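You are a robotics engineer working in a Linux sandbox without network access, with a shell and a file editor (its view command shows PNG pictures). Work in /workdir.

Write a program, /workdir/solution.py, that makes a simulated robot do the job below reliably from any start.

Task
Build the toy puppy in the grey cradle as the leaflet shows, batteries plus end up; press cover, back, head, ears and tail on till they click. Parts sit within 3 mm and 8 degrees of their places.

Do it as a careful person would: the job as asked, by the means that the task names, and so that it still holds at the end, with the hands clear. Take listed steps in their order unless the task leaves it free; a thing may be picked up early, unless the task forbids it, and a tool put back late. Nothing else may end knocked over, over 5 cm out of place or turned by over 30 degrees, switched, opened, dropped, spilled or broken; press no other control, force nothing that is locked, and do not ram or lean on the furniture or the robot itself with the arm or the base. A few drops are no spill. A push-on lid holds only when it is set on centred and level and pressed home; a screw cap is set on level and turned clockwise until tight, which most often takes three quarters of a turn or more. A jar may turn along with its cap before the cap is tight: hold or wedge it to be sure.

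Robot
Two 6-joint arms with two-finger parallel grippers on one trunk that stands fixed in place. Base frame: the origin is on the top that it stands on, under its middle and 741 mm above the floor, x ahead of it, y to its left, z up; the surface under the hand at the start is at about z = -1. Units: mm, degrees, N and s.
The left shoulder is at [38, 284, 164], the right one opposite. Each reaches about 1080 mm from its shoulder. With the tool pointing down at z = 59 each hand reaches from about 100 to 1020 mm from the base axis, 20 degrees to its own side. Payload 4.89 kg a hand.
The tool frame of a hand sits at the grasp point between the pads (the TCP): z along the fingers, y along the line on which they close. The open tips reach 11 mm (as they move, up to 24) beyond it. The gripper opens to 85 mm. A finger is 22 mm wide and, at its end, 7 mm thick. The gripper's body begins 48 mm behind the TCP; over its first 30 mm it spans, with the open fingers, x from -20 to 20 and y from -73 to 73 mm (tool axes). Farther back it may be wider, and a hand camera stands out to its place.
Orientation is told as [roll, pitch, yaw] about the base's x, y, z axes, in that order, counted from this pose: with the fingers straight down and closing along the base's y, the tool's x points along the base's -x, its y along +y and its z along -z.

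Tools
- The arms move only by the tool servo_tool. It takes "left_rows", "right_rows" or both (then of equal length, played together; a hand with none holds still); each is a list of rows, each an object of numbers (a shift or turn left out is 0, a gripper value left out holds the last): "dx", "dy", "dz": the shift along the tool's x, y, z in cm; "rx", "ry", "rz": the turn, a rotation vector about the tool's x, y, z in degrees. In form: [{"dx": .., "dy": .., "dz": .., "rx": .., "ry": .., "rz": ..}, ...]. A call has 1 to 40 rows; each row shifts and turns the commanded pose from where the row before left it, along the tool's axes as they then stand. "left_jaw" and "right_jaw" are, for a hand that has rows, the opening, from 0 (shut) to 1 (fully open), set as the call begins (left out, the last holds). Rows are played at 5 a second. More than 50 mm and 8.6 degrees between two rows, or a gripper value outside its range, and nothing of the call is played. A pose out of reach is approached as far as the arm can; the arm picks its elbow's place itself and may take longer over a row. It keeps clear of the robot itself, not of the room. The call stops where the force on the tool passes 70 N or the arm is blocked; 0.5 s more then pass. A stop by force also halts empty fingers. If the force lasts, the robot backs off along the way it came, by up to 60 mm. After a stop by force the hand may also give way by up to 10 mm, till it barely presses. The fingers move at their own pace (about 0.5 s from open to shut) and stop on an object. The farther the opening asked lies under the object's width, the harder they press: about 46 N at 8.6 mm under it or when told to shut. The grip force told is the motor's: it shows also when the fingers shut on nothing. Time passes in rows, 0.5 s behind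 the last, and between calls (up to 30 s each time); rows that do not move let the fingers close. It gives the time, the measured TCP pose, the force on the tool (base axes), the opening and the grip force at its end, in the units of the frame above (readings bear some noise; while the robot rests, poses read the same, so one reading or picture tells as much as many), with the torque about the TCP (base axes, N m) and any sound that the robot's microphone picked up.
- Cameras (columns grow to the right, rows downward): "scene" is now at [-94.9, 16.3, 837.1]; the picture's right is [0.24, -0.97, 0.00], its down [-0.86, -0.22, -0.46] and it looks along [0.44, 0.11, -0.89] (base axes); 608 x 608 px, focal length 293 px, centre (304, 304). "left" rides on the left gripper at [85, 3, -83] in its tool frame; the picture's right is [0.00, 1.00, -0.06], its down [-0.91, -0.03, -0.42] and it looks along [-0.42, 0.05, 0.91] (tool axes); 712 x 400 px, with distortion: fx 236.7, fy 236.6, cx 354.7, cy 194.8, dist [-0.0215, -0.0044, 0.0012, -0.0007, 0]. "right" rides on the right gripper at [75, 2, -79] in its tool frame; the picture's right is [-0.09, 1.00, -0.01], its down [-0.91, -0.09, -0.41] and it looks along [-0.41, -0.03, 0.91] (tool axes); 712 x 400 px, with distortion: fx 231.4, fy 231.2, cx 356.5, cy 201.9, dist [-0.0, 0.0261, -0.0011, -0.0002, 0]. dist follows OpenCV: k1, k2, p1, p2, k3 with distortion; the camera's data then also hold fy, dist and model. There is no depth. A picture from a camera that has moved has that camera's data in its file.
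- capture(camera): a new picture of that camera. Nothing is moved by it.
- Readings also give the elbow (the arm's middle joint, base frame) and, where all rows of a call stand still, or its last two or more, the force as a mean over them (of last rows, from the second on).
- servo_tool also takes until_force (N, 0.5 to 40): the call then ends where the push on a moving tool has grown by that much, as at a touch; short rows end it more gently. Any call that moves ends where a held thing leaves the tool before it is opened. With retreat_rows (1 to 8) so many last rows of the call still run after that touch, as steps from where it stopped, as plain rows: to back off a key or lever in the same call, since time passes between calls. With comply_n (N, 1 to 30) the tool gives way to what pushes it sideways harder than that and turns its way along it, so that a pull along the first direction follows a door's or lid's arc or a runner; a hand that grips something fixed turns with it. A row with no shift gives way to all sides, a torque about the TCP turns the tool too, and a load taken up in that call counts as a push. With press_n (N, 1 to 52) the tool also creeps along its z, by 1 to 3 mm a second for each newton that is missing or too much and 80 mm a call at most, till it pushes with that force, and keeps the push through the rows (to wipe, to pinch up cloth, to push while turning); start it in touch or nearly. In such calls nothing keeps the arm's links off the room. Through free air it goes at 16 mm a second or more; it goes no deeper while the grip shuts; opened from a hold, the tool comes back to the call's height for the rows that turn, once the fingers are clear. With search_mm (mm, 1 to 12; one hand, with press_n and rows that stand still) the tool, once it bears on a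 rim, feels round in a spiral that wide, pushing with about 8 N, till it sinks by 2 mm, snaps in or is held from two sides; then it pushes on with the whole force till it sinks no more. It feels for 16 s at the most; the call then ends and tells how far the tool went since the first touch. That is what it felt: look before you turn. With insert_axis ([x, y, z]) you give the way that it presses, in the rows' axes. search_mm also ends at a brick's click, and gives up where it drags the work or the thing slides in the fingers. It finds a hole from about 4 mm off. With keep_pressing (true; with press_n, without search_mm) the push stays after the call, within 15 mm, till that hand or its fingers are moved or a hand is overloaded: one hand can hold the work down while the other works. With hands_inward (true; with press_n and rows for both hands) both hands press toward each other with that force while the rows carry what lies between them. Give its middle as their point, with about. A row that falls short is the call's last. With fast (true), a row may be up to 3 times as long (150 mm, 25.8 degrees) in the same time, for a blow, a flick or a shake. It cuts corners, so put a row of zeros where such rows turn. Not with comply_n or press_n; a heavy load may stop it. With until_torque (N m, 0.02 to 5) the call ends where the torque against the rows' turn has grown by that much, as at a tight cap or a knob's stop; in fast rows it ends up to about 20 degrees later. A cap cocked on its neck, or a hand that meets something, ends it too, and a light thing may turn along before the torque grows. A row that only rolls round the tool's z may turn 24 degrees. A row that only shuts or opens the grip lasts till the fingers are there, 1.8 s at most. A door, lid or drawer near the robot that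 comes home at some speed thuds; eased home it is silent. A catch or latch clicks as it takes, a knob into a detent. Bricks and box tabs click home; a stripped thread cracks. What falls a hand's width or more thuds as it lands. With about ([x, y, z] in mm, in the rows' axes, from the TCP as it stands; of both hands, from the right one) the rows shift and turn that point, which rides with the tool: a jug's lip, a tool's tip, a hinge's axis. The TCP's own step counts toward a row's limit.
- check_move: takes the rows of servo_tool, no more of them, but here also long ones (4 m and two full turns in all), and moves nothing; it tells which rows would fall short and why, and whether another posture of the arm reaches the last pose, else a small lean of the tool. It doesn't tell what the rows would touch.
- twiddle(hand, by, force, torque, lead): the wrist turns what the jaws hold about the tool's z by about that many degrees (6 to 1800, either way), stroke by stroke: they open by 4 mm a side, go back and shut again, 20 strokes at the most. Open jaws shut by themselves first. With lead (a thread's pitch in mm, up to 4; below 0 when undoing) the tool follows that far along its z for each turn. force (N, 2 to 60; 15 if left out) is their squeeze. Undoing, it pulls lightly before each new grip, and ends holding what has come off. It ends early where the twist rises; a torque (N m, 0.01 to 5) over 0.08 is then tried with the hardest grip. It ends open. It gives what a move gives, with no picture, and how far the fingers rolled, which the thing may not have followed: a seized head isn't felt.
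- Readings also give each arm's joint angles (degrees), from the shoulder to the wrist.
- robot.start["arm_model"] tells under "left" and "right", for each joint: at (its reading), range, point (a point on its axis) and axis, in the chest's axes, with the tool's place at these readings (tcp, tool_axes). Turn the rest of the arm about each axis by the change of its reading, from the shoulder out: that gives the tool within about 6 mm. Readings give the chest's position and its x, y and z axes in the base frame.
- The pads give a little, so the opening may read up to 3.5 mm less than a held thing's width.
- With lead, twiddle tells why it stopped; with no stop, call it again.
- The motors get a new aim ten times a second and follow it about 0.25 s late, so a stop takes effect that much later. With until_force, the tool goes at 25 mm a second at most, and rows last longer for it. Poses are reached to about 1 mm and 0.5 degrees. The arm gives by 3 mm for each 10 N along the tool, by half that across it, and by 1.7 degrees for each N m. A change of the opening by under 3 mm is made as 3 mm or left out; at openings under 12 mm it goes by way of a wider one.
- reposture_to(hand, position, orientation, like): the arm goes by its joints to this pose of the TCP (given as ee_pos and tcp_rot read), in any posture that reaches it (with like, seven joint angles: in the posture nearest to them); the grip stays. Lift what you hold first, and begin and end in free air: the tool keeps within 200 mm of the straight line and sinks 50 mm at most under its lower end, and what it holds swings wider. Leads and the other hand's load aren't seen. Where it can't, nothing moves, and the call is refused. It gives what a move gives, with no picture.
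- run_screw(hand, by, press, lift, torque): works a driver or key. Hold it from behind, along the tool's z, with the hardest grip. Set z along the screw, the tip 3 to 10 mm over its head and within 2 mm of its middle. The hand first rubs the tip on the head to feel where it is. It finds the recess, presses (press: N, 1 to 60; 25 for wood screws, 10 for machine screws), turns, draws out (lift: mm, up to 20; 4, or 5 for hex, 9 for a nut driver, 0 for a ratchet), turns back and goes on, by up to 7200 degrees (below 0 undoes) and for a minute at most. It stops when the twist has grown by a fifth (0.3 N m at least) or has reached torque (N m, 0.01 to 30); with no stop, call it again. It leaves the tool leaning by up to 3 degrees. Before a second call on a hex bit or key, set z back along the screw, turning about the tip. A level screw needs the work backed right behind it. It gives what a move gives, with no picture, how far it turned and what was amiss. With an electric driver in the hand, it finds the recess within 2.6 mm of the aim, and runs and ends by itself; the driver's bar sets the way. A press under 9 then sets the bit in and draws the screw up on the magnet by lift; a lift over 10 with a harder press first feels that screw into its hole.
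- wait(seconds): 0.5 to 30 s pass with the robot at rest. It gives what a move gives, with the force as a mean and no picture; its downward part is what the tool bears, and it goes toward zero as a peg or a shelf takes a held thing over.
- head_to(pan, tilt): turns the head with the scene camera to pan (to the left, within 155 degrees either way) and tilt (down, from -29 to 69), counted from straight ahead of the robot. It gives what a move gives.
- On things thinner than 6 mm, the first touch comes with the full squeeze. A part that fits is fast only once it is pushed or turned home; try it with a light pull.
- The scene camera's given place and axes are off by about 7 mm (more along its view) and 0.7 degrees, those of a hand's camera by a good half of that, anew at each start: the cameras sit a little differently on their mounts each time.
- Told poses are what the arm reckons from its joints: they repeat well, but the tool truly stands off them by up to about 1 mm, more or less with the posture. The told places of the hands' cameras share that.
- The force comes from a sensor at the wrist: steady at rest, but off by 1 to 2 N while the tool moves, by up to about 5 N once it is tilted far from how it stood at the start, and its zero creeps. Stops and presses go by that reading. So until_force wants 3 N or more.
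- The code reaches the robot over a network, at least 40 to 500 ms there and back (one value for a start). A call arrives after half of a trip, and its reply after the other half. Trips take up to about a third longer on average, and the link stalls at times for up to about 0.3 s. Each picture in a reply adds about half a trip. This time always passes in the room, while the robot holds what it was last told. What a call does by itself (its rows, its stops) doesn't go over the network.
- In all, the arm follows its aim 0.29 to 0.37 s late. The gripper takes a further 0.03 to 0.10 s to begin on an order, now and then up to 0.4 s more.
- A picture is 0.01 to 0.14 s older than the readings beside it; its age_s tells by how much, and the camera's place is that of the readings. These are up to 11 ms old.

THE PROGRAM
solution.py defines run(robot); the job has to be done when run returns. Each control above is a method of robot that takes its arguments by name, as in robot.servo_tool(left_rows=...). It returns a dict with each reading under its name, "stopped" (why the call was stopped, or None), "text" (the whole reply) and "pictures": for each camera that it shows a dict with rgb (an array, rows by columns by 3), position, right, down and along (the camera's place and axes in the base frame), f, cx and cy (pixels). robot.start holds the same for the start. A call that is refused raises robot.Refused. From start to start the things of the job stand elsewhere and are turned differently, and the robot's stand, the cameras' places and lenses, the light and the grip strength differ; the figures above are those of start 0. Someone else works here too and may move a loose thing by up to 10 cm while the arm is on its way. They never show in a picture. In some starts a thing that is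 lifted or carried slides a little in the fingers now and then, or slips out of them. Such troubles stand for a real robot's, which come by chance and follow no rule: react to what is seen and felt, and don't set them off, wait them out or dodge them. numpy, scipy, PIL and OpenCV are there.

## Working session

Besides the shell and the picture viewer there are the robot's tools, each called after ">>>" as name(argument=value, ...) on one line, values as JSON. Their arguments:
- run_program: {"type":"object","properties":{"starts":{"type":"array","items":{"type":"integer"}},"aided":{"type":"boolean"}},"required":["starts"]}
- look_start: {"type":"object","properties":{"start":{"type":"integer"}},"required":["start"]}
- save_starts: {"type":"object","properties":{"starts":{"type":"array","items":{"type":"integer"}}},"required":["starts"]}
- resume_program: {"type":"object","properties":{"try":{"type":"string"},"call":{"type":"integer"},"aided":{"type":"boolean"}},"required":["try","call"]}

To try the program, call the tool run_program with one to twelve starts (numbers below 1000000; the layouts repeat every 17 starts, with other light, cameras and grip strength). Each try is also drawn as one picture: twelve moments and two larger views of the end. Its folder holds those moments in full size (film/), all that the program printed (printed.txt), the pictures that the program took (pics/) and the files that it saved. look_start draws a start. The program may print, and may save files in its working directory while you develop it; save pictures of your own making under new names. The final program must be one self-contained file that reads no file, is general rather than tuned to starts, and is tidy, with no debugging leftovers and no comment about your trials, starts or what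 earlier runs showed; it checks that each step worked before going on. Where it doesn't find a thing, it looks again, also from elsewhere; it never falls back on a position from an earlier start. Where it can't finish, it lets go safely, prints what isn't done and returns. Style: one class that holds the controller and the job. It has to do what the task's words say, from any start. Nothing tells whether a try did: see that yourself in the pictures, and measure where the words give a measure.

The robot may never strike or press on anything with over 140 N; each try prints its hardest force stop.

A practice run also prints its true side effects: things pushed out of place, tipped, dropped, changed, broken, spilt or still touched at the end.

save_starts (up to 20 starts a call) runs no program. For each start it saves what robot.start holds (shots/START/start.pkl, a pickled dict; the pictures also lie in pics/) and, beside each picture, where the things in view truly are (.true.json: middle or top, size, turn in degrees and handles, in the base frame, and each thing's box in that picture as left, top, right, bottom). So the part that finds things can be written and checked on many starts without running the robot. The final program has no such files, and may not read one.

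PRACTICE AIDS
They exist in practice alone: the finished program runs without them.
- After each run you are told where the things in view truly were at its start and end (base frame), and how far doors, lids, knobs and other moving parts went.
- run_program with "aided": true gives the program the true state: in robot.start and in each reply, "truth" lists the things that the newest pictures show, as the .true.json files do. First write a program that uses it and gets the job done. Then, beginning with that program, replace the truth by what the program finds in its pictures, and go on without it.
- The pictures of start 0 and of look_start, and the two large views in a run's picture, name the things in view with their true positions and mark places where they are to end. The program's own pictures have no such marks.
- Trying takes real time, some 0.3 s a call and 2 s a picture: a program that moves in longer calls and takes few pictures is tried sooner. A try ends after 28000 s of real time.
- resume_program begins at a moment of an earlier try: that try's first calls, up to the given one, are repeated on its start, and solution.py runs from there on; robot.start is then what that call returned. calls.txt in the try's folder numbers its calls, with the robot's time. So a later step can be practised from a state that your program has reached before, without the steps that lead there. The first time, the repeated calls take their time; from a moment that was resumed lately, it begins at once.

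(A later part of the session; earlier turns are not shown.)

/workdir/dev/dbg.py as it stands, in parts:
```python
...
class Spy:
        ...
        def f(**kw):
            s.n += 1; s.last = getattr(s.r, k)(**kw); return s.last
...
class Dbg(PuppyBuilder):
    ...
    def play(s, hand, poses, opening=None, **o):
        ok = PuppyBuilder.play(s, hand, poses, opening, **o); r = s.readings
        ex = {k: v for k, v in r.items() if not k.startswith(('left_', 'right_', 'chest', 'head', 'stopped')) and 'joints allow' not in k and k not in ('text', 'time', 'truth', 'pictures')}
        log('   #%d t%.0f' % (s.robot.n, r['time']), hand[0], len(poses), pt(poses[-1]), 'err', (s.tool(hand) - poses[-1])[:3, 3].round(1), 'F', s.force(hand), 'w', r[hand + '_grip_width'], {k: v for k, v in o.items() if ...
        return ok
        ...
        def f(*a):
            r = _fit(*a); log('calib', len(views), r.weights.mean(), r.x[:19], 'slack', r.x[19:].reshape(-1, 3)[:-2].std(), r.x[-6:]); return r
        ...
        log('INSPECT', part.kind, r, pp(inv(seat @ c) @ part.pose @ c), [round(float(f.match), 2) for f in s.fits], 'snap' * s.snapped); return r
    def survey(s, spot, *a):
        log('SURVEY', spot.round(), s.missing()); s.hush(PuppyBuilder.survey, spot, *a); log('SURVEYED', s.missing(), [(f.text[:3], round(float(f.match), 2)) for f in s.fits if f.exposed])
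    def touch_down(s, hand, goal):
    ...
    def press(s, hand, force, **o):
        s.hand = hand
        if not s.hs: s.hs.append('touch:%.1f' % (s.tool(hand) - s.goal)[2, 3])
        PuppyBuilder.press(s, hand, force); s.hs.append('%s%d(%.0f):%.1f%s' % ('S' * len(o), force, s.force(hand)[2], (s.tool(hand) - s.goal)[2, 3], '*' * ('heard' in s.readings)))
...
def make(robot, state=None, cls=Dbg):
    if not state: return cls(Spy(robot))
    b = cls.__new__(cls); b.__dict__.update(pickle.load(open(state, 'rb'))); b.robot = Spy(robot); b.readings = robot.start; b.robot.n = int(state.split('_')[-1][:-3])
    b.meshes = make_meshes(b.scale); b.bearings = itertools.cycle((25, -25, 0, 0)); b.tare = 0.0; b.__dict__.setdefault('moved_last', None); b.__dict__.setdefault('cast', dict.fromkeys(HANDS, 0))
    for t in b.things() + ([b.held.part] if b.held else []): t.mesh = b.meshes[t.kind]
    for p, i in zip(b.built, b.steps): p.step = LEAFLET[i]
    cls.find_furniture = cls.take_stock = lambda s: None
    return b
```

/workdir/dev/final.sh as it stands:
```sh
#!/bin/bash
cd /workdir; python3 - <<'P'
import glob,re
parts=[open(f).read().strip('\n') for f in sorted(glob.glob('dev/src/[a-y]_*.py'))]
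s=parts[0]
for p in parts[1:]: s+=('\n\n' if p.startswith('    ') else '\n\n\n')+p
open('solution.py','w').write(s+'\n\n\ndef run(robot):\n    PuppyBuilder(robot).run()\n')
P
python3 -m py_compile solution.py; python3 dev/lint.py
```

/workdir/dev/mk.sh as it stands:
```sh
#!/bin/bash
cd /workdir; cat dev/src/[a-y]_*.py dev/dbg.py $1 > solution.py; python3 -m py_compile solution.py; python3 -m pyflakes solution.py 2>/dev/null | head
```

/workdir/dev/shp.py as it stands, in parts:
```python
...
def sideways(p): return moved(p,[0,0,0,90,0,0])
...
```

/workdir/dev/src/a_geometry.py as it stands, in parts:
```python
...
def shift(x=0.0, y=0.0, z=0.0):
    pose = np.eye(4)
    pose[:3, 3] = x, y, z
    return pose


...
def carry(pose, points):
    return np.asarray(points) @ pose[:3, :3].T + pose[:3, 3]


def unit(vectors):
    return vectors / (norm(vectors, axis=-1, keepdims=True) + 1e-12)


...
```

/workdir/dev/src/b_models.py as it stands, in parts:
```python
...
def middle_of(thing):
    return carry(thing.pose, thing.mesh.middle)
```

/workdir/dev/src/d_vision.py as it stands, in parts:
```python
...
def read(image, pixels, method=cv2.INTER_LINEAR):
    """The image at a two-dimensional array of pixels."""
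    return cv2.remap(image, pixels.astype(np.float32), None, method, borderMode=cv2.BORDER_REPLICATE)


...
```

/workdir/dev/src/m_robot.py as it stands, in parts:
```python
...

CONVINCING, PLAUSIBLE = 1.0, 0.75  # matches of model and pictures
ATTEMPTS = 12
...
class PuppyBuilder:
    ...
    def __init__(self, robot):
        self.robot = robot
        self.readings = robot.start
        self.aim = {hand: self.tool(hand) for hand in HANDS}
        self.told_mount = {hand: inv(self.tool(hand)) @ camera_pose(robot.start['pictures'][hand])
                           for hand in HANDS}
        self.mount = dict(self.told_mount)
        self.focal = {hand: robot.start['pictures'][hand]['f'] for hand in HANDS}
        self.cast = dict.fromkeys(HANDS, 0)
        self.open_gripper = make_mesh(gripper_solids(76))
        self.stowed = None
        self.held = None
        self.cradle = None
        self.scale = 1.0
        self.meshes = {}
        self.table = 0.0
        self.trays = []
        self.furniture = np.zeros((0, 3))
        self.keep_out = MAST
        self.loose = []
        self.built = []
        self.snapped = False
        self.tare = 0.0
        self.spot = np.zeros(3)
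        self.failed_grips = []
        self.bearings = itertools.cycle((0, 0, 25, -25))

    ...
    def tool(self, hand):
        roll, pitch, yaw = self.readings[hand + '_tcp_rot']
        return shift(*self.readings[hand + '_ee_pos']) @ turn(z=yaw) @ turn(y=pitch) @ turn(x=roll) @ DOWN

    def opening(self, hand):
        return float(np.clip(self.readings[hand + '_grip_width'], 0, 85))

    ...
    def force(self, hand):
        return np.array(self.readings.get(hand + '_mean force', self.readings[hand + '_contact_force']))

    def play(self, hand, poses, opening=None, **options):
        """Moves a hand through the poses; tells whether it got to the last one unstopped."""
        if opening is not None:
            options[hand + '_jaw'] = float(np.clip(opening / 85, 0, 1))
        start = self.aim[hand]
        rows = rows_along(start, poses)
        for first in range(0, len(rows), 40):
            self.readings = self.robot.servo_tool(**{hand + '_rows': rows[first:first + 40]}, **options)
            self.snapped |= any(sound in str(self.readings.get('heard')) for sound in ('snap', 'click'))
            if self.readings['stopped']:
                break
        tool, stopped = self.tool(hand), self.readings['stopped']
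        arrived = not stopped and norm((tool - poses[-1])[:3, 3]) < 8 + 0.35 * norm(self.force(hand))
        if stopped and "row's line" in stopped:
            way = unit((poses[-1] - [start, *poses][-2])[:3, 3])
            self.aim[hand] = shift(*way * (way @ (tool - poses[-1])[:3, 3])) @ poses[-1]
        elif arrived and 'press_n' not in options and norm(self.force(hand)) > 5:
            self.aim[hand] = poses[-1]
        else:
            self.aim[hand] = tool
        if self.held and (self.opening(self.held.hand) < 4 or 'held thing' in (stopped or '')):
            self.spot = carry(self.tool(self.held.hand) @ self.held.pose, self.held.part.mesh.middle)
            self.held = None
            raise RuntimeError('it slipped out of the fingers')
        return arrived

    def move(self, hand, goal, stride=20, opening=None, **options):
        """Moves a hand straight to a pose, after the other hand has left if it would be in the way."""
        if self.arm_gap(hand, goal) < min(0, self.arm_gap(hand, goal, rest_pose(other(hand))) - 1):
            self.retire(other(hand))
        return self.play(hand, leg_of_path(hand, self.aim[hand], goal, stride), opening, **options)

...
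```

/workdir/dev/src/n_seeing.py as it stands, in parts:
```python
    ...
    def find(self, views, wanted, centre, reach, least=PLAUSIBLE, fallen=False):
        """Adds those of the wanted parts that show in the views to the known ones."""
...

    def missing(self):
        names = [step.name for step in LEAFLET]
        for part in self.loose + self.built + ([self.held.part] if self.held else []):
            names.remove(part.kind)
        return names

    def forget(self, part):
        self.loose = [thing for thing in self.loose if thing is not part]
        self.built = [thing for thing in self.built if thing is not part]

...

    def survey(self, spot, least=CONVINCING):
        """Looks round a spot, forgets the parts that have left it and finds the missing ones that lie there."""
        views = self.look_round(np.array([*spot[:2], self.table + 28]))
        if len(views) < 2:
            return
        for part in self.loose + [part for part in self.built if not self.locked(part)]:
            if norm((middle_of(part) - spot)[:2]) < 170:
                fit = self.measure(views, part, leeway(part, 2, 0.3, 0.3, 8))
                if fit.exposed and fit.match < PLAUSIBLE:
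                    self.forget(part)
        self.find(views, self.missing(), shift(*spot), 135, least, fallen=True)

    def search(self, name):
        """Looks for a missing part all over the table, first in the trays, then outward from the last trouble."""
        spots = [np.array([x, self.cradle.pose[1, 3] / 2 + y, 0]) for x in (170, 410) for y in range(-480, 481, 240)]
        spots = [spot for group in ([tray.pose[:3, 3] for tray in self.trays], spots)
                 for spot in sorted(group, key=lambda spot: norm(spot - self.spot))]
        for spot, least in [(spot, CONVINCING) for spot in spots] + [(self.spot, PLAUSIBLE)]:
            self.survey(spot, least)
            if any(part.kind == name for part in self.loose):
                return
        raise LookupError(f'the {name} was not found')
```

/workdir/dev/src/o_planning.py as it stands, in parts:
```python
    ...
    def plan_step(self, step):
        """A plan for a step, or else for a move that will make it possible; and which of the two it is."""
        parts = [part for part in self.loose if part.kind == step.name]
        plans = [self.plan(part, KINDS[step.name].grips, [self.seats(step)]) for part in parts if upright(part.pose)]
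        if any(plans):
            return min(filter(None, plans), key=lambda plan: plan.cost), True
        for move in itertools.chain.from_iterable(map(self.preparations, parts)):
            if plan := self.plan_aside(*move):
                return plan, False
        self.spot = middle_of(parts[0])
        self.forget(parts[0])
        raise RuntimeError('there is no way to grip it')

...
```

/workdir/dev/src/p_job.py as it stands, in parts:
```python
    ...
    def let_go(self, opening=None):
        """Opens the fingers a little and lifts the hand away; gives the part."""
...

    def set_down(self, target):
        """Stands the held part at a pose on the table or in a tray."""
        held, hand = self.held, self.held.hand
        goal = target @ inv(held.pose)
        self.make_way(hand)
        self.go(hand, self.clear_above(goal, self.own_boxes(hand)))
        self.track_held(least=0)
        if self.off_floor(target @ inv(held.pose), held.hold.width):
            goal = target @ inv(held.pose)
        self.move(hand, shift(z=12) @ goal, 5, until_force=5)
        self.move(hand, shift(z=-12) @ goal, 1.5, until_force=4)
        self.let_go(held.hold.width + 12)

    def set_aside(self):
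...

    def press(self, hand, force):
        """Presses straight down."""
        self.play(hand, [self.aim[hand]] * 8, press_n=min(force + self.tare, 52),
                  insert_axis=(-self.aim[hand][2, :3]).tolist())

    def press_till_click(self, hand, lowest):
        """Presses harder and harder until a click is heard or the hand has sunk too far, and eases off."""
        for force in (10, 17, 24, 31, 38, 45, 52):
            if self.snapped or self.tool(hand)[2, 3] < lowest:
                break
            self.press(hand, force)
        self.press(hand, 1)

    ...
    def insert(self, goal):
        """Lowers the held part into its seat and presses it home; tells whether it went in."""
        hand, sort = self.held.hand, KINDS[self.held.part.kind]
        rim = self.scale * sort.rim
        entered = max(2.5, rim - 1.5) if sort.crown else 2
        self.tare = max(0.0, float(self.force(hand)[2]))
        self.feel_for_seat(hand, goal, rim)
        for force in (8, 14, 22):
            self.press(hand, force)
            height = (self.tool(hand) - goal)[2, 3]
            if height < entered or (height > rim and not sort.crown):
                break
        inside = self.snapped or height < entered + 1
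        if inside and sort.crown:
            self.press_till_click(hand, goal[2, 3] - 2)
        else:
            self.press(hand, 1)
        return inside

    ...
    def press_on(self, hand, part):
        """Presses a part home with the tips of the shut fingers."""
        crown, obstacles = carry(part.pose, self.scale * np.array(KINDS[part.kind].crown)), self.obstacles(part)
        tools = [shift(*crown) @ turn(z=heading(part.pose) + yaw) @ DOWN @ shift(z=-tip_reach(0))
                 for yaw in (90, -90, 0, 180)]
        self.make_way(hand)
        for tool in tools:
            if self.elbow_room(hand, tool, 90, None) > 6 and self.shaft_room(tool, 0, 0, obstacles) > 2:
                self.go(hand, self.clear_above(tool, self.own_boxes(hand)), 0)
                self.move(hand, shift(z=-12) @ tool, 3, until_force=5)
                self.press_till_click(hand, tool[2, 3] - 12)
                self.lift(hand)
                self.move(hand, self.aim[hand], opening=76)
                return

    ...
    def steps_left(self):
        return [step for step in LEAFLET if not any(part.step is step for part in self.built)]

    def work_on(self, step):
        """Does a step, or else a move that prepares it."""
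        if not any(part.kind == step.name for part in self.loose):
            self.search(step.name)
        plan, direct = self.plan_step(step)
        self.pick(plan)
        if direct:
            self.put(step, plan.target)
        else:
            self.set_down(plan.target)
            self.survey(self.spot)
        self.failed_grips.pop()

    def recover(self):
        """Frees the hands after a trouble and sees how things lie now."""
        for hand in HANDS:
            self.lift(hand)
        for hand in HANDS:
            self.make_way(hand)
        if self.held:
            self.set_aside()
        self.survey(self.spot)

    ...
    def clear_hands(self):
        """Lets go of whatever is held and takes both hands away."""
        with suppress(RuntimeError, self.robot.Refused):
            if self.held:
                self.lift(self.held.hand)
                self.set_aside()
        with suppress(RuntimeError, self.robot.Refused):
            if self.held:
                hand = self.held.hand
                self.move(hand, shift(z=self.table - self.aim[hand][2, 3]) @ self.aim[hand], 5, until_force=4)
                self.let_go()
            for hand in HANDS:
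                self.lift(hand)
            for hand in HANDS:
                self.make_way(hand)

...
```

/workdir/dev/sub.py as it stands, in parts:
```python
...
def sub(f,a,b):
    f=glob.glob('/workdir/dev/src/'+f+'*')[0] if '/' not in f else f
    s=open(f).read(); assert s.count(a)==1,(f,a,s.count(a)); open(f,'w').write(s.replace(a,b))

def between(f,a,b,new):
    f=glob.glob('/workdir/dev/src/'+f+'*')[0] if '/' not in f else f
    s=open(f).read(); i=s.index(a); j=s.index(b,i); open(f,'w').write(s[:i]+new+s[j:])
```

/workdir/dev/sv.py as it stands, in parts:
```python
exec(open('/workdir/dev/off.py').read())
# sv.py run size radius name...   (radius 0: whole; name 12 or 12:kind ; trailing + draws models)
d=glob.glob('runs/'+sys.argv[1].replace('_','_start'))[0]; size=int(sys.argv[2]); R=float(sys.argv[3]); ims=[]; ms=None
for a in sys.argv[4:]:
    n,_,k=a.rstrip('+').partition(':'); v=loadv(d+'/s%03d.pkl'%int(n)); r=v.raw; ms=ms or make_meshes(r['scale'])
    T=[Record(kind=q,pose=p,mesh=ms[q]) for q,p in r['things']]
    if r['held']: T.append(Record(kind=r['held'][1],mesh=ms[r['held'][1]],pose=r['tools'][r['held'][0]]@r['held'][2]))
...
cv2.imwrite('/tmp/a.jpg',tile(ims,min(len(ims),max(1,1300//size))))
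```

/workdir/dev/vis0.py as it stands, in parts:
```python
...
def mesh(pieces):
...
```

```bash
cd /workdir && awk '/STATE work belly 111/{p=1} p{print} /TROUBLE/{if(p&&++n==3)exit}' runs/027_start112/log.txt | cut -c1-200 | grep -v "^   look" | head -60; grep -h "PLAN" runs/027_start112/log.txt | tail -8 | cut -c1-170
```

```text
STATE work belly 111
PLAN #111 t304 cpu97 belly [165.7 -60.3  -7.7] [  0.    0.  -59.6] right cost 0.6 [-5.4  0.  37.2] lean [0. 0.] yaw 180.0  w 62.4 open 80.4
   #112 t336 r 9 [163.  -55.7  84.5] lean [0. 0.] yaw 120.4 err [-0.4  0.2  0.1] F [-0.51 -0.12 -0.35] w 76.4    
   fit belly s035 x [-0.2  0.3  0.   0.   0.  -0.1] m 2.38 
   cand belly [([165.0, -60.0, 14.0], 1.0, 2.53), ([164.0, -57.0, 14.0], 1.0, 1.15)]
   #114 t338 r 1 [162.8 -55.3  80.6] lean [0. 0.] yaw 120.3 err [-0.1 -0.1 -0.1] F [-0.7 -0.4  0.7] w 80.3    
   #115 t341 r 11 [162.8 -55.3  29.5] lean [0. 0.] yaw 120.3 err [0.  0.3 0.3] F [-1.  -0.4  0.5] w 80.3 {'until_force': 5}   
   fit belly s036 x [0. 0. 0. 0. 0. 0.] m 2.18 
   #117 t343 r 4 [162.8 -55.   29.8] lean [-0.   0.4] yaw 120.0 err [0.1 0.  0.2] F [-0.99 -0.3   0.91] w 62.4    
TROUBLE #118 RuntimeError('it slipped out of the fingers')
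STATE recover 118
   #119 t350 r 25 [ 400. -560.  360.] lean [0. 0.] yaw 0.0 err [ 0.6 -0.5  0. ] F [-0.63 -0.43 -0.76] w 35.2    
SURVEY [165. -60.  26.] ['belly']
   #120 t356 r 24 [163.1 -31.9 192.6] lean [-13.   -1.1] yaw -85.0 err [-1.5 -0.2 -1.7] F [-0.22 -1.04 -0.02] w 76.4    {'heard': 'thud'}
   #122 t360 r 19 [216.5 -35.8 185.5] lean [-6.3 13.6] yaw 25.0 err [ 0.4  0.1 -0. ] F [-1.11 -0.77  0.28] w 76.4    
   #124 t363 r 9 [142.7 -75.5 192.6] lean [  7.5 -10.6] yaw 35.0 err [-0.1  0.   0.6] F [-0.68  0.2  -0.81] w 76.4    
   #126 t368 r 19 [188.3 -75.5 192.6] lean [ 7.5 10.6] yaw 145.0 err [-0.2 -0.1 -0. ] F [-1.63  0.83  0.06] w 76.4    
   cand belly [([270.0, -197.0, 91.0], 0.0, 0.44), ([214.0, 81.0, 17.0], -1.0, 0.29), ([263.0, -190.0, 89.0], -0.0, 0.28)]
SURVEYED ['belly'] []
STATE work belly 127
SURVEY [248. 203.  -8.] ['belly']
   #128 t403 r 23 [ 400. -560.  360.] lean [0. 0.] yaw 0.0 err [-0.2  0.5  0.9] F [-0.15 -0.15  0.08] w 76.4    
   #129 t408 l 19 [255.6 181.9 181.9] lean [12.2  4.4] yaw 110.0 err [-0.8 -0.2 -0.5] F [ 0.45 -0.72 -0.34] w 74.8    
   #131 t412 l 19 [304.3 202.7 173.4] lean [ 0. 15.] yaw 0.0 err [ 1.   0.3 -0.5] F [ 0.    0.   -0.14] w 74.8    
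   #133 t415 l 9 [226.2 206.5 181.9] lean [ -2.3 -12.8] yaw -10.0 err [ 0.3 -0.1  0.8] F [ 0.77 -0.07  0.21] w 74.8    
   #135 t420 l 19 [259.1 221.8 181.9] lean [-11.3   6.5] yaw -120.0 err [-0.8 -0.3 -0.3] F [-0.06 -0.02  0.24] w 74.8    
   cand belly [([274.0, 178.0, 17.0], -1.0, 0.61), ([283.0, 208.0, 28.0], 0.0, 0.32), ([256.0, 244.0, 19.0], -1.0, 0.28)]
SURVEYED ['belly'] [('bac', 1.3), ('gea', 1.16), ('hea', 1.36)]
SURVEY [ 329. -396.   -8.] ['belly']
   #137 t454 l 20 [400. 560. 360.] lean [0. 0.] yaw 0.0 err [0.7 0.1 0.7] F [ 0.38 -0.14  0.07] w 74.8    
   #138 t459 r 19 [ 338.4 -370.2  192.6] lean [-12.2   4.4] yaw -110.0 err [ 1.4 -0.8 -0.5] F [ 0.12 -1.14  0.2 ] w 76.4    
   #140 t464 r 19 [ 385.2 -396.4  185.5] lean [ 0. 15.] yaw 0.0 err [-0.4  0.4 -0.1] F [-1.41  0.19  0.45] w 76.4    
   #142 t466 r 9 [ 301.5 -391.5  192.6] lean [ -2.3 -12.8] yaw -10.0 err [0.  0.2 0.7] F [ 0.03 -0.83 -0.44] w 76.4    
   #144 t472 r 22 [ 342.8 -420.5  192.6] lean [11.3  6.5] yaw 120.0 err [ 0.6 -0.8 -0.1] F [-1.28  0.81 -0.14] w 76.4    
   cand belly [([397.0, -519.0, 22.0], -1.0, 0.44), ([400.0, -530.0, 19.0], -1.0, 0.4), ([401.0, -528.0, 29.0], -0.0, 0.39)]
SURVEYED ['belly'] [('rig', 2.53), ('lef', 2.39), ('rig', 2.49), ('lef', 2.47), ('tai', 1.96), ('bat', 1.95), ('bat', 2.11), ('col', 2.87), ('ear', 1.95), ('ear', 1.98), ('cov', 1.92)]
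SURVEY [170. -41.   0.] ['belly']
   #146 t506 r 18 [195.2 -29.2 192.6] lean [-5.5 11.8] yaw -155.0 err [-0.6  0.4 -0.7] F [-1.05  0.06  0.35] w 76.4    
   #148 t514 r 34 [221.  -64.8 185.5] lean [ 6.3 13.6] yaw -25.0 err [ 0.4 -0.  -0.2] F [-1.7   0.78  0.16] w 76.4    
   #150 t516 r 9 [143.1 -33.8 192.6] lean [ -3.4 -12.6] yaw -15.0 err [-0.2 -0.   0.9] F [ 0.16 -1.18 -0.15] w 76.4    
   #152 t521 r 19 [172.4 -68.7 192.6] lean [13.   1.1] yaw 95.0 err [ 0.2  0.  -0.7] F [-1.27  0.53 -0.36] w 76.4    
   cand belly [([258.0, 92.0, 27.0], 0.0, 0.57), ([208.0, 93.0, 19.0], -1.0, 0.46), ([221.0, 90.0, 35.0], -0.1, 0.45)]
SURVEYED ['belly'] []
SURVEY [ 170. -281.    0.] ['belly']
   #154 t558 r 28 [ 167.6 -253.3  192.6] lean [-13.   -1.1] yaw -85.0 err [ 0.2 -0.3  0.9] F [ 0.2  -1.92 -0.01] w 76.4    
   #156 t562 r 19 [ 221.  -257.2  185.5] lean [-6.3 13.6] yaw 25.0 err [-0.2  0.5 -0.3] F [-1.18 -1.09  0.14] w 76.4    
   #158 t566 r 12 [ 127.8 -261.3  227.9] lean [ -5.5 -11.8] yaw -25.0 err [ 0.4 -0.2  0.1] F [ 0.2  -1.64 -0.37] w 76.4    
   #161 t576 r 46 [ 210.2 -338.4  272.1] lean [10.6  7.5] yaw 125.0 err [0.3 0.  0.5] F [-2.1   0.22 -0.5 ] w 76.4    
   cand belly [([304.0, -282.0, 20.0], -0.9, 0.32), ([301.0, -291.0, 29.0], 0.1, 0.28), ([292.0, -380.0, 19.0], -1.0, 0.28)]
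SURVEYED ['belly'] [('rig', 2.78), ('lef', 2.51), ('ear', 2.09)]
SURVEY [410. -41.   0.] ['belly']
   #163 t614 r 35 [419.5 -14.9 192.6] lean [-12.2   4.4] yaw -110.0 err [-0.   0.2 -1.6] F [-0.2  -1.74  0.39] w 76.4    
   #165 t619 r 19 [466.3 -41.  185.5] lean [ 0. 15.] yaw 0.0 err [ 0.1 -0.   0.2] F [-1.68 -0.3   0.5 ] w 76.4    
   #167 t622 r 9 [382.6 -45.8 192.6] lean [  2.3 -12.8] yaw 10.0 err [ 0.1 -1.1  0.3] F [-0.09 -0.8  -0.05] w 76.4    
   #169 t626 r 19 [423.9 -65.1 192.6] lean [11.3  6.5] yaw 120.0 err [-0.   0.5 -0.6] F [-1.64  0.6   0.  ] w 76.4    
   cand belly [([305.0, 97.0, 30.0], 0.1, 0.43), ([506.0, -171.0, 84.0], 0.0, 0.38), ([503.0, -179.0, 84.0], -0.0, 0.36)]
SURVEYED ['belly'] []
SURVEY [170. 199.   0.] ['belly']
   #171 t657 r 20 [ 400. -560.  360.] lean [0. 0.] yaw 0.0 err [ 0.3 -0.4  0.2] F [-0.93 -1.3   0.27] w 76.4    
   #172 t662 l 20 [177.6 178.2 181.9] lean [12.2  4.4] yaw 110.0 err [ 0.6 -0.9  0.1] F [ 0.18 -0.59 -0.28] w 74.8    
PLAN #297 t1399 cpu828 belly [304.7 559.6  43.1] [ -3.  179.8  -1.8] left cost 4.0 [-34.5   0.   15.4] lean [   0.  -154.8] yaw 0.0  w 62.4 open 80.4
PLAN #340 t1654 cpu1005 belly [295.8 561.2  39.5] [   3.  -179.8    4.8] left cost 4.7 [-6.1  0.  15.8] lean [  -0.  -155.2] yaw 180.0  w 62.4 open 80.4
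PLAN #383 t1909 cpu1178 belly [295.9 561.2  39.8] [ -2.9 179.9  -5. ] left cost 5.6 [-34.5   0.   15.4] lean [  -0. -155.] yaw 180.0  w 62.4 open 80.4
PLAN #426 t2168 cpu1372 belly [304.  563.5  37.7] [ -2.6 179.6   5. ] left cost 5.9 [-11.5   0.   13.9] lean [   0.  -154.6] yaw 0.0  w 62.4 open 80.4
PLAN #473 t2435 cpu1562 belly [304.6 559.7  42.7] [ -2.9 179.7  -1.6] left cost 6.6 [-38.1   0.   17.1] lean [  -0.  -154.7] yaw 180.0  w 62.4 open 80.4
PLAN #510 t2641 cpu1724 belly [317.7 560.9  81.2] [ 127.9    1.3 -123.9] left cost 4.5 [-11.5   0.   18.5] lean [  -0.  -143.8] yaw 180.0  w 62.4 open 80.4
PLAN #554 t2897 cpu1897 belly [280.5 560.6  39.5] [   3.  -179.8    4.8] left cost 4.6 [-6.1  0.  15.8] lean [   0.  -155.1] yaw 0.0  w 62.4 open 80.4
PLAN #589 t3104 cpu2029 belly [295.9 561.2  39.3] [   2.9 -179.9    4.9] left cost 7.1 [24.1  0.  11.7] lean [  -0.  -155.1] yaw 180.0  w 62.4 open 80.4
```

```bash
cd /workdir && for a in "111 right.leg.259" "114 left.leg.177" "126 battery.91" "126 battery.160" "118 head.359"; do set -- $a; echo "== $a"; awk "/STATE work $2/{p=1;next} p{print} /TROUBLE|STATE/{if(p)exit}" runs/027_start$1/log.txt | grep "PLAN\|TRACK\|track\|LINE\|TROUBLE\|INSERT\|NOT\|press_n" | cut -c1-190; done
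```

```text
== 111 right.leg.259
PLAN #259 t662 cpu129 right leg [ 225.5 -217.3    1.3] [  0.    0.  -49.3] left cost 15.1 [ -0.  -10.5  73.4] lean [12. -0.] yaw 90.0 stow w 27.9 open 45.9
   track right leg first 2.70 best 2.75   [0. 0. 0.] [-0.  0. -0.]
   track right leg first 2.58 best 2.58   [0. 0. 0.] [-0.  0. -0.]
LINE [2.37, 2.25, 2.41, 1.97, 2.31] [ 0.4  0.1 -0.8] [ 0.6 -0.  -0.1]
TROUBLE #279 RuntimeError('it has slid too far in the fingers')
== 114 left.leg.177
PLAN #177 t434 cpu83 left leg [ 286.4 -175.9    0.4] [  0.    0.  153.2] right cost 4.6 [ 0.   7.  75.3] lean [0. 0.] yaw 90.0  w 28.0 open 46.0
   track left leg first 2.48 best 2.51   [0. 0. 0.] [ 0. -0.  0.]
TRACK left leg first 1.91 best 2.35  stereo 1.98 2.38 [-0.6  0.  -1.6] [ 4.8  0.4 -1.1]
TROUBLE #192 RuntimeError('it has slid too far in the fingers')
== 126 battery.91
PLAN #91 t258 cpu65 battery [422.6 535.9  -1.1] [0. 0. 0.] left cost 0.0 [ 0.  0. 64.] lean [0. 0.] yaw 0.0  w 15.1 open 33.1
   track battery first 2.05 best 2.05   [0. 0. 0.] [-0.  0. -0.]
TROUBLE #102 RuntimeError('it slipped out of the fingers')
== 126 battery.160
PLAN #160 t418 cpu85 battery [421.6 217.7   2.2] [-90.2 -52.9 -90.2] left cost 7.8 [21.8  0.  53.6] lean [ 0. 65.] yaw 0.0  w 15.1 open 33.1
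   track battery first 1.48 best 1.49   [0. 0. 0.] [-0. -0.  0.]
TROUBLE #170 RuntimeError('it slipped out of the fingers')
== 118 head.359
PLAN #359 t982 cpu173 head [281.3 517.9   2.8] [  0.    0.  -64.9] left cost 2.1 [-4.   0.  33.1] lean [  0. -25.] yaw 0.0  w 57.6 open 75.6
   track head first 2.50 best 2.51   [0. 0. 0.] [ 0. -0. -0.]
   track head first 2.43 best 2.43   [0. 0. 0.] [ 0. -0. -0.]
LINE [2.4] [-0.4  0.4  0.6] [-0.2 -0.1 -0.5]
   #375 t1024 l 15 [288.5 177.6 187.6] lean [24.9  0.7] yaw 91.8 err [ 0.1 -0.4 15.4] F [ 1.6 -0.3  2.3] w 57.1 {'until_force': 5} NOT stopped in row 10 (left hand): FORCE; the commanded pos
   #376 t1026 l 12 [288.1 178.  187.6] lean [24.9  0.7] yaw 91.8 err [ 0.1 -0.2 15.6] F [ 1.  -1.8  2.6] w 57.1 {'until_force': 5} NOT stopped in row 7 (left hand): FORCE; the commanded pose
   #377 t1029 l 12 [288.6 176.9 187.6] lean [24.9  0.7] yaw 91.8 err [-0.3 -0.1 12. ] F [ 0.  -1.1  0. ] w 57.1 {'until_force': 5} NOT stopped in row 8 (left hand): FORCE; the commanded pose
   #378 t1031 l 8 [288.6 176.9 199.6] lean [24.9  0.7] yaw 91.8 err [-0.3 -0.2 -0.3] F [-1.15 -0.82  9.31] w 57.1 {'press_n': 10.5}   
   #379 t1034 l 8 [288.3 176.7 199.3] lean [25.2  1.1] yaw 91.7 err [ 0.1  0.1 -1. ] F [-1.34 -0.6  10.89] w 57.1 {'press_n': 12.5}   
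   #380 t1036 l 8 [288.4 176.8 198.3] lean [25.  1.] yaw 91.7 err [ 0.2 -0.2 -1.2] F [-2.03  0.21 17.64] w 57.1 {'press_n': 19.5}   
   #381 t1039 l 8 [288.6 176.6 197.1] lean [25.2  1. ] yaw 91.7 err [ 0.2  0.  -3.5] F [-2.77  0.66 23.  ] w 57.1 {'press_n': 26.5}   {'heard': 'snap'}
   #382 t1041 l 8 [288.8 176.6 193.6] lean [25.2  1. ] yaw 91.7 err [-0.1  0.3  0.1] F [ 0.12 -2.55  4.4 ] w 57.1 {'press_n': 3.5}   
INSERT touch:11.4 touch:11.6 touch:8.0 8(9):7.7 10(11):6.7 17(18):5.5 24(23):2.0* 1(4):2.1 [ 0.2 -0.7]
```

```bash
cd /workdir && sed -n '117,121p' runs/027_start112/calls.txt | cut -c1-300; cat dev/x3.py; cat > dev/x4.py <<'E'
def run(robot):
    r=robot.start; print(r['text'][:900]); print(r['stopped'])
    for i in range(3):
        r=robot.wait(seconds=0.5); print(r['right_grip_width'],r['right_grasp_force'],r['right_ee_pos'],r['right_contact_force'])
    r=robot.capture(camera='right'); cv2.imwrite('p.jpg',r['pictures']['right']['rgb'][...,::-1]); print([t for t in r['truth'] if 'belly' in t['name']])
E
bash dev/mk.sh dev/x4.py
```

```text
117 342.7 s servo_tool
118 344.2 s servo_tool
119 350.0 s servo_tool
120 355.7 s servo_tool
121 355.8 s capture
SETS=[('gearbox','cover','left leg','tail','head'),('battery','right leg','collar','ear'),('belly','battery','cover','back')]
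class X(Dbg):
    drops=None; skipped=()
    def steps_left(s): return [q for q in Dbg.steps_left(s) if id(q) not in s.skipped]
    def go(s, hand, goal, opening=None):
        if s.held and s.held.part.kind in s.drops and (path:=s.route(hand,goal)):
            k=s.held.part.kind; s.drops.remove(k); n=max(1,int(len(path)*s.rng.uniform(.1,.8)))
            s.play(hand,path[:n]); h=s.held; s.held=None; s.play(hand,path[n:n+2],h.hold.width+8); s.move(hand,shift(z=15)@s.aim[hand]); s.held=h
            log('NOTE DROP',k,'#%d'%s.robot.n,s.tool(hand)[:3,3].round()); s.move(hand,s.aim[hand],opening=0)
        return Dbg.go(s,hand,goal,opening)
    def survey(s,*a):
        before=list(s.loose); Dbg.survey(s,*a)
        for p in s.loose:
            if not any(p is q for q in before): log('NOTE found',p.kind,middle_of(p).round(),'up',p.pose[2,:3].round(1),'m %.2f'%p.fit.match,'true',[(t['centre'],t['tilt']) for t in s.robot.last.get('truth') or [] if p.kind in t['name'] and norm(t['centre']-middle_of(p))<40])
    def work_on(s,step):
        if not s.drops and not s.last_kind==step.name: raise KeyboardInterrupt
        s.last_kind=step.name; Dbg.work_on(s,step)
    def build(s):
        while True:
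            try: return Dbg.build(s)
            except KeyboardInterrupt: s.steps_left=lambda:[]; return
            except (RuntimeError,LookupError) as e:
                q=s.steps_left()[0]; log('NOTE GIVE UP',q.name,e); print('GIVE UP',q.name,e)
                if q.name in('belly','back','head') or s.held: s.steps_left=lambda:[]; return
                s.skipped+=(id(q),); X.find_furniture=X.take_stock=lambda s:None
def run(robot):
    b=make(robot,cls=X); seed=int(abs(np.sum(robot.start['left_ee_pos'])*10+robot.start['pictures']['left']['f']*10)); b.rng=np.random.default_rng(seed)
    b.drops=list(SETS[seed%3]); log('NOTE SET',b.drops); b.run()
```

>>> resume_program(try="027_start112", call=118, aided=true)

```text
start 112: the program ran to its end; ended at 348 s after 4 calls; force stops 0; side effects: pp belly is still touched; picture: runs/028_start112/film.png
truly, at the start (base frame, mm): belly shell middle [149.0, 191.0, 18.0], turned 90.0 degrees; tested gearbox middle [247.0, 161.0, 38.0], turned -144.0 degrees; green battery middle [459.0, -337.0, 23.0], turned -142.0 degrees; green battery middle [423.0, -380.0, 23.0], turned -106.0 degrees; left leg middle [352.0, -384.0, 37.0], turned -102.0 degrees; left leg middle [228.0, -358.0, 37.0], turned 144.0 degrees; right leg middle [378.0, -307.0, 37.0], turned -79.0 degrees; right leg middle [281.0, -292.0, 37.0], turned -86.0 degrees; red collar middle [364.0, -501.0, 1.0], turned 17.0 degrees; battery cover middle [418.0, -438.0, 7.0], turned 99.0 degrees; back shell middle [337.0, 202.0, 41.0], turned 103.0 degrees; puppy head middle [243.0, 294.0, 24.0], turned -154.0 degrees; brown ear middle [209.0, -429.0, 12.0], turned 9.0 degrees; brown ear middle [254.0, -458.0, 12.0], turned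 6.0 degrees; puppy tail middle [323.0, -460.0, 21.0], turned -69.0 degrees; puppy leaflet middle [632.0, -135.0, 129.0], turned -90.0 degrees
truly, at the end (base frame, mm): belly shell middle [178.0, -53.0, 14.0], turned 121.0 degrees; tested gearbox middle [247.0, 161.0, 38.0], turned -144.0 degrees; green battery middle [459.0, -337.0, 23.0], turned -142.0 degrees; green battery middle [423.0, -380.0, 23.0], turned -106.0 degrees; left leg middle [352.0, -384.0, 37.0], turned -102.0 degrees; left leg middle [228.0, -358.0, 37.0], turned 144.0 degrees; right leg middle [378.0, -307.0, 37.0], turned -79.0 degrees; right leg middle [281.0, -292.0, 37.0], turned -86.0 degrees; red collar middle [364.0, -501.0, 1.0], turned 17.0 degrees; battery cover middle [418.0, -438.0, 7.0], turned 99.0 degrees; back shell middle [337.0, 202.0, 41.0], turned 103.0 degrees; puppy head middle [243.0, 294.0, 24.0], turned -154.0 degrees; brown ear middle [209.0, -429.0, 12.0], turned 9.0 degrees; brown ear middle [254.0, -458.0, 12.0], turned 6.0 degrees; puppy tail middle [323.0, -460.0, 21.0], turned -69.0 degrees; body tray middle [247.0, 205.0, -2.0], turned -85.0 degrees
time: 344.2
left_ee_pos: [401.9, 558.6, 361.3]
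left_tcp_rot: [0.4, 0.1, -0.2]
left_contact_force: [0.4, 0.1, 0.0]
left_wrist_torque: [-0.01, 0.04, 0.01]
left_grip_width: 74.8
left_grasp_force: 0.1
left_joint angles: [-43.1, -20.2, 0.0, 104.3, 84.4, 90.4, -43.3]
left_elbow: [-42.0, 314.8, 562.8]
right_ee_pos: [162.8, -54.9, 42.1]
right_tcp_rot: [0.3, -0.2, 119.9]
right_contact_force: [-0.6, 0.0, 0.9]
right_wrist_torque: [0.09, -0.09, -0.03]
right_grip_width: 35.2
right_grasp_force: 51.6
right_joint angles: [53.3, 1.1, 0.0, 139.9, 140.8, 89.7, -66.6]
right_elbow: [59.0, -408.8, 589.1]
right joints allow a turn about the tool's z of: [240.0, -100.0]
chest position: [-0.2, -0.1, 164.0]
chest axes: [[1.0, 0.0, 0.0], [0.0, 1.0, 0.0], [0.0, 0.0, 1.0]]
head pan, tilt: [-6.2, 65.3]
stopped in row 3 (right hand): the held thing left the tool; the commanded pose is now the measured one
stopped in row 3 (right hand): the held thing left the tool; the commanded pose is now the measured one
35.2 51.9 [162.6, -55.0, 42.1] [-0.9, -0.9, 0.3]
35.2 51.5 [162.6, -55.0, 42.1] [-1.4, -0.6, -0.5]
35.2 51.7 [162.6, -55.0, 42.1] [-1.2, -0.4, 0.4]
[{'name': 'belly shell', 'centre': [178.0, -53.0, 14.0], 'size': [183.0, 62.0, 44.0], 'yaw': 121.0, 'tilt': 0, 'foot_top_z': [-8.0, 36.0]}]
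```

```bash
cd /workdir && awk '/STATE work belly 127/{p=1} p{print} /TROUBLE/{if(p&&++n==2)exit}' runs/027_start112/log.txt | grep "SURVEY \|cand\|PLAN\|fit belly\|look" | cut -c1-150 | tr -s ' ' | awk '/look/{printf "%s ",$2; next} {print}' | tail -32
```

```text
SURVEY [ 329. -396. -8.] ['belly']
s045 s046 s047 s048  cand belly [([397.0, -519.0, 22.0], -1.0, 0.44), ([400.0, -530.0, 19.0], -1.0, 0.4), ([401.0, -528.0, 29.0], -0.0, 0.39)]
SURVEY [170. -41. 0.] ['belly']
s049 s050 s051 s052  cand belly [([258.0, 92.0, 27.0], 0.0, 0.57), ([208.0, 93.0, 19.0], -1.0, 0.46), ([221.0, 90.0, 35.0], -0.1, 0.45)]
SURVEY [ 170. -281. 0.] ['belly']
s053 s054 s055 s056  cand belly [([304.0, -282.0, 20.0], -0.9, 0.32), ([301.0, -291.0, 29.0], 0.1, 0.28), ([292.0, -380.0, 19.0], -1.0, 0.28)]
SURVEY [410. -41. 0.] ['belly']
s057 s058 s059 s060  cand belly [([305.0, 97.0, 30.0], 0.1, 0.43), ([506.0, -171.0, 84.0], 0.0, 0.38), ([503.0, -179.0, 84.0], -0.0, 0.36)]
SURVEY [170. 199. 0.] ['belly']
s061 s062 s063 s064  cand belly [([306.0, 96.0, 87.0], 0.0, 0.35), ([301.0, 100.0, 88.0], 0.0, 0.31), ([170.0, 261.0, 23.0], -1.0, 0.3)]
SURVEY [ 410. -281. 0.] ['belly']
s065 s066 s067 s068  cand belly [([508.0, -257.0, 84.0], -0.0, 0.36), ([393.0, -396.0, 23.0], -1.0, 0.31), ([498.0, -259.0, 85.0], -0.0, 0.31)]
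SURVEY [410. 199. 0.] ['belly']
s069 s070 s071 s072  cand belly [([357.0, 198.0, 18.0], -1.0, 0.58), ([295.0, 292.0, 19.0], -1.0, 0.48), ([303.0, 127.0, 19.0], -1.0, 0.45)]
SURVEY [ 170. -521. 0.] ['belly']
s073 s074 s075  cand belly [([302.0, -569.0, 16.0], -1.0, 0.38), ([291.0, -612.0, 85.0], 0.0, 0.38), ([300.0, -566.0, 20.0], -1.0, 0.35)]
SURVEY [170. 439. 0.] ['belly']
s076 s077 s078  cand belly [([296.0, 560.0, 18.0], -1.0, 1.17), ([271.0, 559.0, 18.0], -1.0, 1.09), ([305.0, 566.0, 14.0], -1.0, 1.09)]
PLAN #211 t883 cpu486 belly [296.5 561.1 39.8] [ 3. -179.8 4.7] left cost 3.1 [-9.7 0. 17.5] lean [ 0. -155.1] yaw 0.0 w 62.4 open 80.4
s079  fit belly s079 x [ 0.7 0.2 0. 0. 0. -2.7] m 0.10 
SURVEY [296. 560. 18.] ['belly']
s080 s081 s082 s083  cand belly [([247.0, 560.0, 12.0], -1.0, 0.75), ([261.0, 559.0, 11.0], -1.0, 0.65), ([297.0, 554.0, 24.0], 0.0, 0.6)]
SURVEY [248. 203. -8.] ['belly']
s084 s085 s086 s087  cand belly [([263.0, 93.0, 86.0], 0.1, 0.33), ([181.0, 282.0, 16.0], -1.0, 0.31), ([288.0, 174.0, 28.0], 0.0, 0.28)]
SURVEY [ 329. -396. -8.] ['belly']
s088 s089 s090 s091  cand belly [([401.0, -527.0, 27.0], -0.1, 0.35), ([398.0, -526.0, 18.0], -1.0, 0.35), ([397.0, -518.0, 18.0], -1.0, 0.34)]
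SURVEY [410. 439. 0.] ['belly']
s092 s093 s094 s095  cand belly [([339.0, 555.0, 17.0], -1.0, 0.77), ([276.0, 553.0, 84.0], -0.0, 0.76), ([436.0, 567.0, 18.0], -1.0, 0.72)]
SURVEY [170. 439. 0.] ['belly']
s096 s097 s098  cand belly [([308.0, 564.0, 16.0], -1.0, 1.07), ([278.0, 564.0, 16.0], -1.0, 1.02), ([166.0, 562.0, 14.0], -1.0, 0.9)]
PLAN #254 t1139 cpu657 belly [307.6 563.5 38.2] [ -2.7 179.5 3.8] left cost 3.3 [-6.2 0. 15.8] lean [ -0. -154.6] yaw 180.0 w 62.4 open 80.4
s099  fit belly s099 x [-0.3 1.1 0. 0. 0. -0.5] m 0.15 
```

```bash
cd /workdir && python3 dev/sv.py 027_112 320 160 "076:@296,560,18" "077:@296,560,18" "078:@296,560,18" "046:@400,-560,18"
```

```text
(no output)
```

View /tmp/a.jpg

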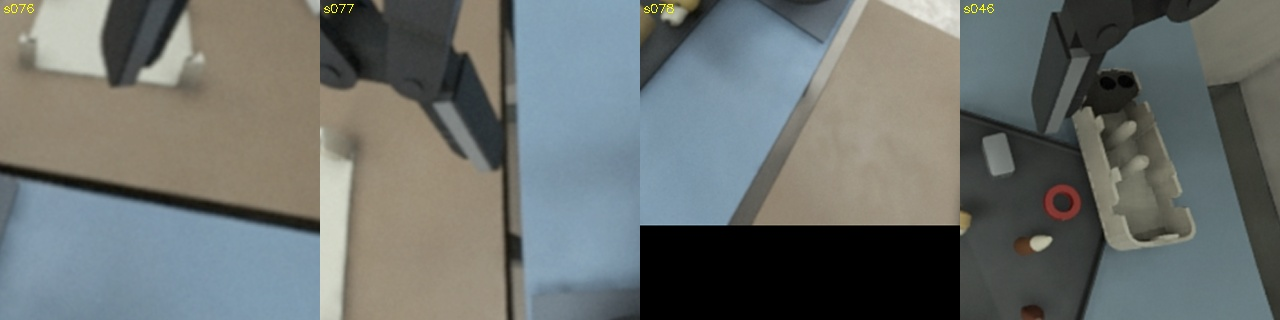

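```bash
cd /workdir && cat > /tmp/e.py <<'E'
exec(open('/workdir/dev/sub.py').read())
# give way sideways
between('p_','    def press(self','    def press_till_click','''    def press(self, hand, force):
        """Presses straight down, after giving way to what pushes the hand sideways."""
        push = (self.force(hand) - self.tare) * [1, 1, 0]
        aside = shift(*unit(push) * np.clip(0.22 * (norm(push) - 1.5), 0, 1.2 * (force > 1))) @ self.aim[hand]
        self.play(hand, [aside] * 8, press_n=float(min(force + max(self.tare[2], 0), 52)),
                  insert_axis=(-aside[2, :3]).tolist())

''')
sub('p_','self.tare = max(0.0, float(self.force(hand)[2]))','self.tare = self.force(hand)')
sub('p_','for force in (8, 14, 22):','for force in (8, 11, 14, 18, 22, 22):')
sub('p_','''                self.move(hand, shift(z=-12) @ tool, 3, until_force=5)
''','''                self.tare = self.force(hand)
                self.move(hand, shift(z=-12) @ tool, 3, until_force=5)
''')
sub('m_','self.tare = 0.0','self.tare = np.zeros(3)')
sub('/workdir/dev/dbg.py','b.tare = 0.0','b.tare = np.zeros(3)')
# pinched after a slip
between('m_',"        if self.held and (self.opening(self.held.hand) < 4","    def move(",'''        if self.held and (self.opening(self.held.hand) < self.held.hold.width - 9 or 'held thing' in (stopped or '')):
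            self.note_slip()
        return arrived

    def note_slip(self):
        """Finds out whether the fingers still pinch a part that has slipped, and breaks off the step."""
        held, self.readings = self.held, self.robot.wait(seconds=1)
        self.spot = carry(self.tool(held.hand) @ held.pose, held.part.mesh.middle)
        held.hold.width = self.opening(held.hand)
        if held.hold.width < 1:
            self.held = None
        raise RuntimeError('it slipped in the fingers' if self.held else 'it slipped out of the fingers')

''')
sub('m_',"if self.held and (self.opening(self.held.hand) < self.held.hold.width - 9 or","if self.held and (self.opening(self.held.hand) < self.held.hold.width / 2 or")
sub('p_','''    def set_down(self, target):''','''    def lower_and_let_go(self):
        """Lowers the held part onto whatever is under it."""
        hand = self.held.hand
        self.move(hand, shift(z=self.table - self.aim[hand][2, 3]) @ self.aim[hand], 2, until_force=4)
        self.let_go(self.held.hold.width + 12)

    def set_down(self, target):''')
sub('p_','''        self.move(hand, shift(z=-12) @ goal, 1.5, until_force=4)
        self.let_go(held.hold.width + 12)
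''','''        self.lower_and_let_go()
''')
sub('p_','''                hand = self.held.hand
                self.move(hand, shift(z=self.table - self.aim[hand][2, 3]) @ self.aim[hand], 5, until_force=4)
                self.let_go()
''','''                self.lower_and_let_go()
''')
sub('p_','''        """Frees the hands after a trouble and sees how things lie now."""
''','''        """Frees the hands after a trouble and sees how things lie now."""
        if held := self.held:
            if carry(self.tool(held.hand) @ held.pose, held.part.mesh.corners)[:, 2].min() < self.table + 18:
                self.lower_and_let_go()
''')
# verified search
between('n_','        for spot, least in [(spot, CONVINCING)','        raise LookupError','''        for spot in spots:
            self.survey(spot, PLAUSIBLE, verify=True)
            if self.in_stock(name):
                return
        self.survey(self.spot, PLAUSIBLE)
        if not self.in_stock(name):
    ''')
sub('n_','def survey(self, spot, least=CONVINCING):','def survey(self, spot, least=CONVINCING, verify=False):')
sub('n_','''finds the missing ones that lie there."""''','''finds the missing ones that lie there.

        To verify, each doubtful find has to show again in pictures centred on it.
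        """''')
sub('n_','''        self.find(views, self.missing(), shift(*spot), 135, least, fallen=True)
''','''        known = len(self.loose)
        self.find(views, self.missing(), shift(*spot), 135, least, fallen=True)
        for part in self.loose[known:]:
            if verify and part.fit.match < CERTAIN:
                self.forget(part)
                self.survey(middle_of(part))
''')
sub('m_','CONVINCING, PLAUSIBLE = 1.0, 0.75','CERTAIN, CONVINCING, PLAUSIBLE = 1.7, 1.0, 0.75')
sub('n_','''    def missing(self):''','''    def in_stock(self, name):
        return [part for part in self.loose if part.kind == name]

    def missing(self):''')
sub('p_','if not any(part.kind == step.name for part in self.loose):','if not self.in_stock(step.name):')
sub('o_','parts = [part for part in self.loose if part.kind == step.name]','parts = self.in_stock(step.name)')
sub('/workdir/dev/dbg.py','def survey(s, spot, *a):','def survey(s, spot, *a, **k):')
sub('/workdir/dev/dbg.py','PuppyBuilder.survey, spot, *a)','PuppyBuilder.survey, spot, *a, **k)')
sub('/workdir/dev/x3.py','def survey(s,*a):','def survey(s,*a,**k):')
sub('/workdir/dev/x3.py','Dbg.survey(s,*a)','Dbg.survey(s,*a,**k)')
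E
python3 /tmp/e.py; sed -i 's/shift(z=self.table - self.aim\[hand\]\[2, 3\]) @ self.aim\[hand\], 2, until/shift(z=self.table - self.aim[hand][2, 3]) @ self.aim[hand], 1.5, until/' dev/src/p_job.py; bash dev/final.sh; tail -18 dev/src/n_seeing.py
cat > dev/res.sh <<'E'
#!/bin/bash
# res.sh run call steps
cat > /workdir/dev/x4.py <<P
def run(robot):
    b=make(robot,'/workdir/runs/$1/state_$2.pk'); n=len(b.steps_left())-$3; f=b.steps_left
    b.steps_left=lambda:f()[:max(0,len(f())-n)]; b.run()
P
bash /workdir/dev/mk.sh dev/x4.py
E
bash dev/res.sh 027_start112 42 1
```

```text
unused globals ['run']
unused methods ['__init__']
unread attrs set()
long [] blank False
        for part in self.loose[known:]:
            if verify and part.fit.match < CERTAIN:
                self.forget(part)
                self.survey(middle_of(part))

    def search(self, name):
        """Looks for a missing part all over the table, first in the trays, then outward from the last trouble."""
        spots = [np.array([x, self.cradle.pose[1, 3] / 2 + y, 0]) for x in (170, 410) for y in range(-480, 481, 240)]
        spots = [spot for group in ([tray.pose[:3, 3] for tray in self.trays], spots)
                 for spot in sorted(group, key=lambda spot: norm(spot - self.spot))]
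        for spot in spots:
            self.survey(spot, PLAUSIBLE, verify=True)
            if self.in_stock(name):
                return
        self.survey(self.spot, PLAUSIBLE)
        if not self.in_stock(name):
            raise LookupError(f'the {name} was not found')
```

>>> resume_program(try="027_start112", call=42, aided=true)

```text
start 112: the program ran to its end; ended at 108 s after 1 calls; force stops 0; side effects: none; picture: runs/029_start112/film.png
truly, at the start (base frame, mm): belly shell middle [149.0, 191.0, 18.0], turned 90.0 degrees; tested gearbox middle [247.0, 161.0, 38.0], turned -144.0 degrees; green battery middle [459.0, -337.0, 23.0], turned -142.0 degrees; green battery middle [423.0, -380.0, 23.0], turned -106.0 degrees; left leg middle [352.0, -384.0, 37.0], turned -102.0 degrees; left leg middle [228.0, -358.0, 37.0], turned 144.0 degrees; right leg middle [378.0, -307.0, 37.0], turned -79.0 degrees; right leg middle [281.0, -292.0, 37.0], turned -86.0 degrees; red collar middle [364.0, -501.0, 1.0], turned 17.0 degrees; battery cover middle [418.0, -438.0, 7.0], turned 99.0 degrees; back shell middle [337.0, 202.0, 41.0], turned 103.0 degrees; puppy head middle [243.0, 294.0, 24.0], turned -154.0 degrees; brown ear middle [209.0, -429.0, 12.0], turned 9.0 degrees; brown ear middle [254.0, -458.0, 12.0], turned 6.0 degrees; puppy tail middle [323.0, -460.0, 21.0], turned -69.0 degrees; puppy leaflet middle [632.0, -135.0, 129.0], turned -90.0 degrees
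truly, at the end (base frame, mm): belly shell middle [149.0, 191.0, 18.0], turned 90.0 degrees; tested gearbox middle [247.0, 161.0, 38.0], turned -144.0 degrees; green battery middle [459.0, -337.0, 23.0], turned -142.0 degrees; green battery middle [423.0, -380.0, 23.0], turned -106.0 degrees; left leg middle [352.0, -384.0, 37.0], turned -102.0 degrees; left leg middle [228.0, -358.0, 37.0], turned 144.0 degrees; right leg middle [378.0, -307.0, 37.0], turned -79.0 degrees; right leg middle [281.0, -292.0, 37.0], turned -86.0 degrees; red collar middle [364.0, -501.0, 1.0], turned 17.0 degrees; battery cover middle [418.0, -438.0, 7.0], turned 99.0 degrees; back shell middle [337.0, 202.0, 41.0], turned 103.0 degrees; puppy head middle [243.0, 294.0, 24.0], turned -154.0 degrees; brown ear middle [209.0, -429.0, 12.0], turned 9.0 degrees; brown ear middle [254.0, -458.0, 12.0], turned 6.0 degrees; puppy tail middle [323.0, -460.0, 21.0], turned -69.0 degrees; limb tray middle [328.0, -397.0, -2.0], turned -114.0 degrees
Stopped: Can't get local object 'run.<locals>.<lambda>'
Not done: belly not fitted
```

```bash
cd /workdir && grep "press_n\|INSERT\|INSPECT\|TROUBLE" runs/029_*/log.txt | cut -c1-170; bash dev/res.sh 027_start112 111 1
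```

```text
(no output)
```

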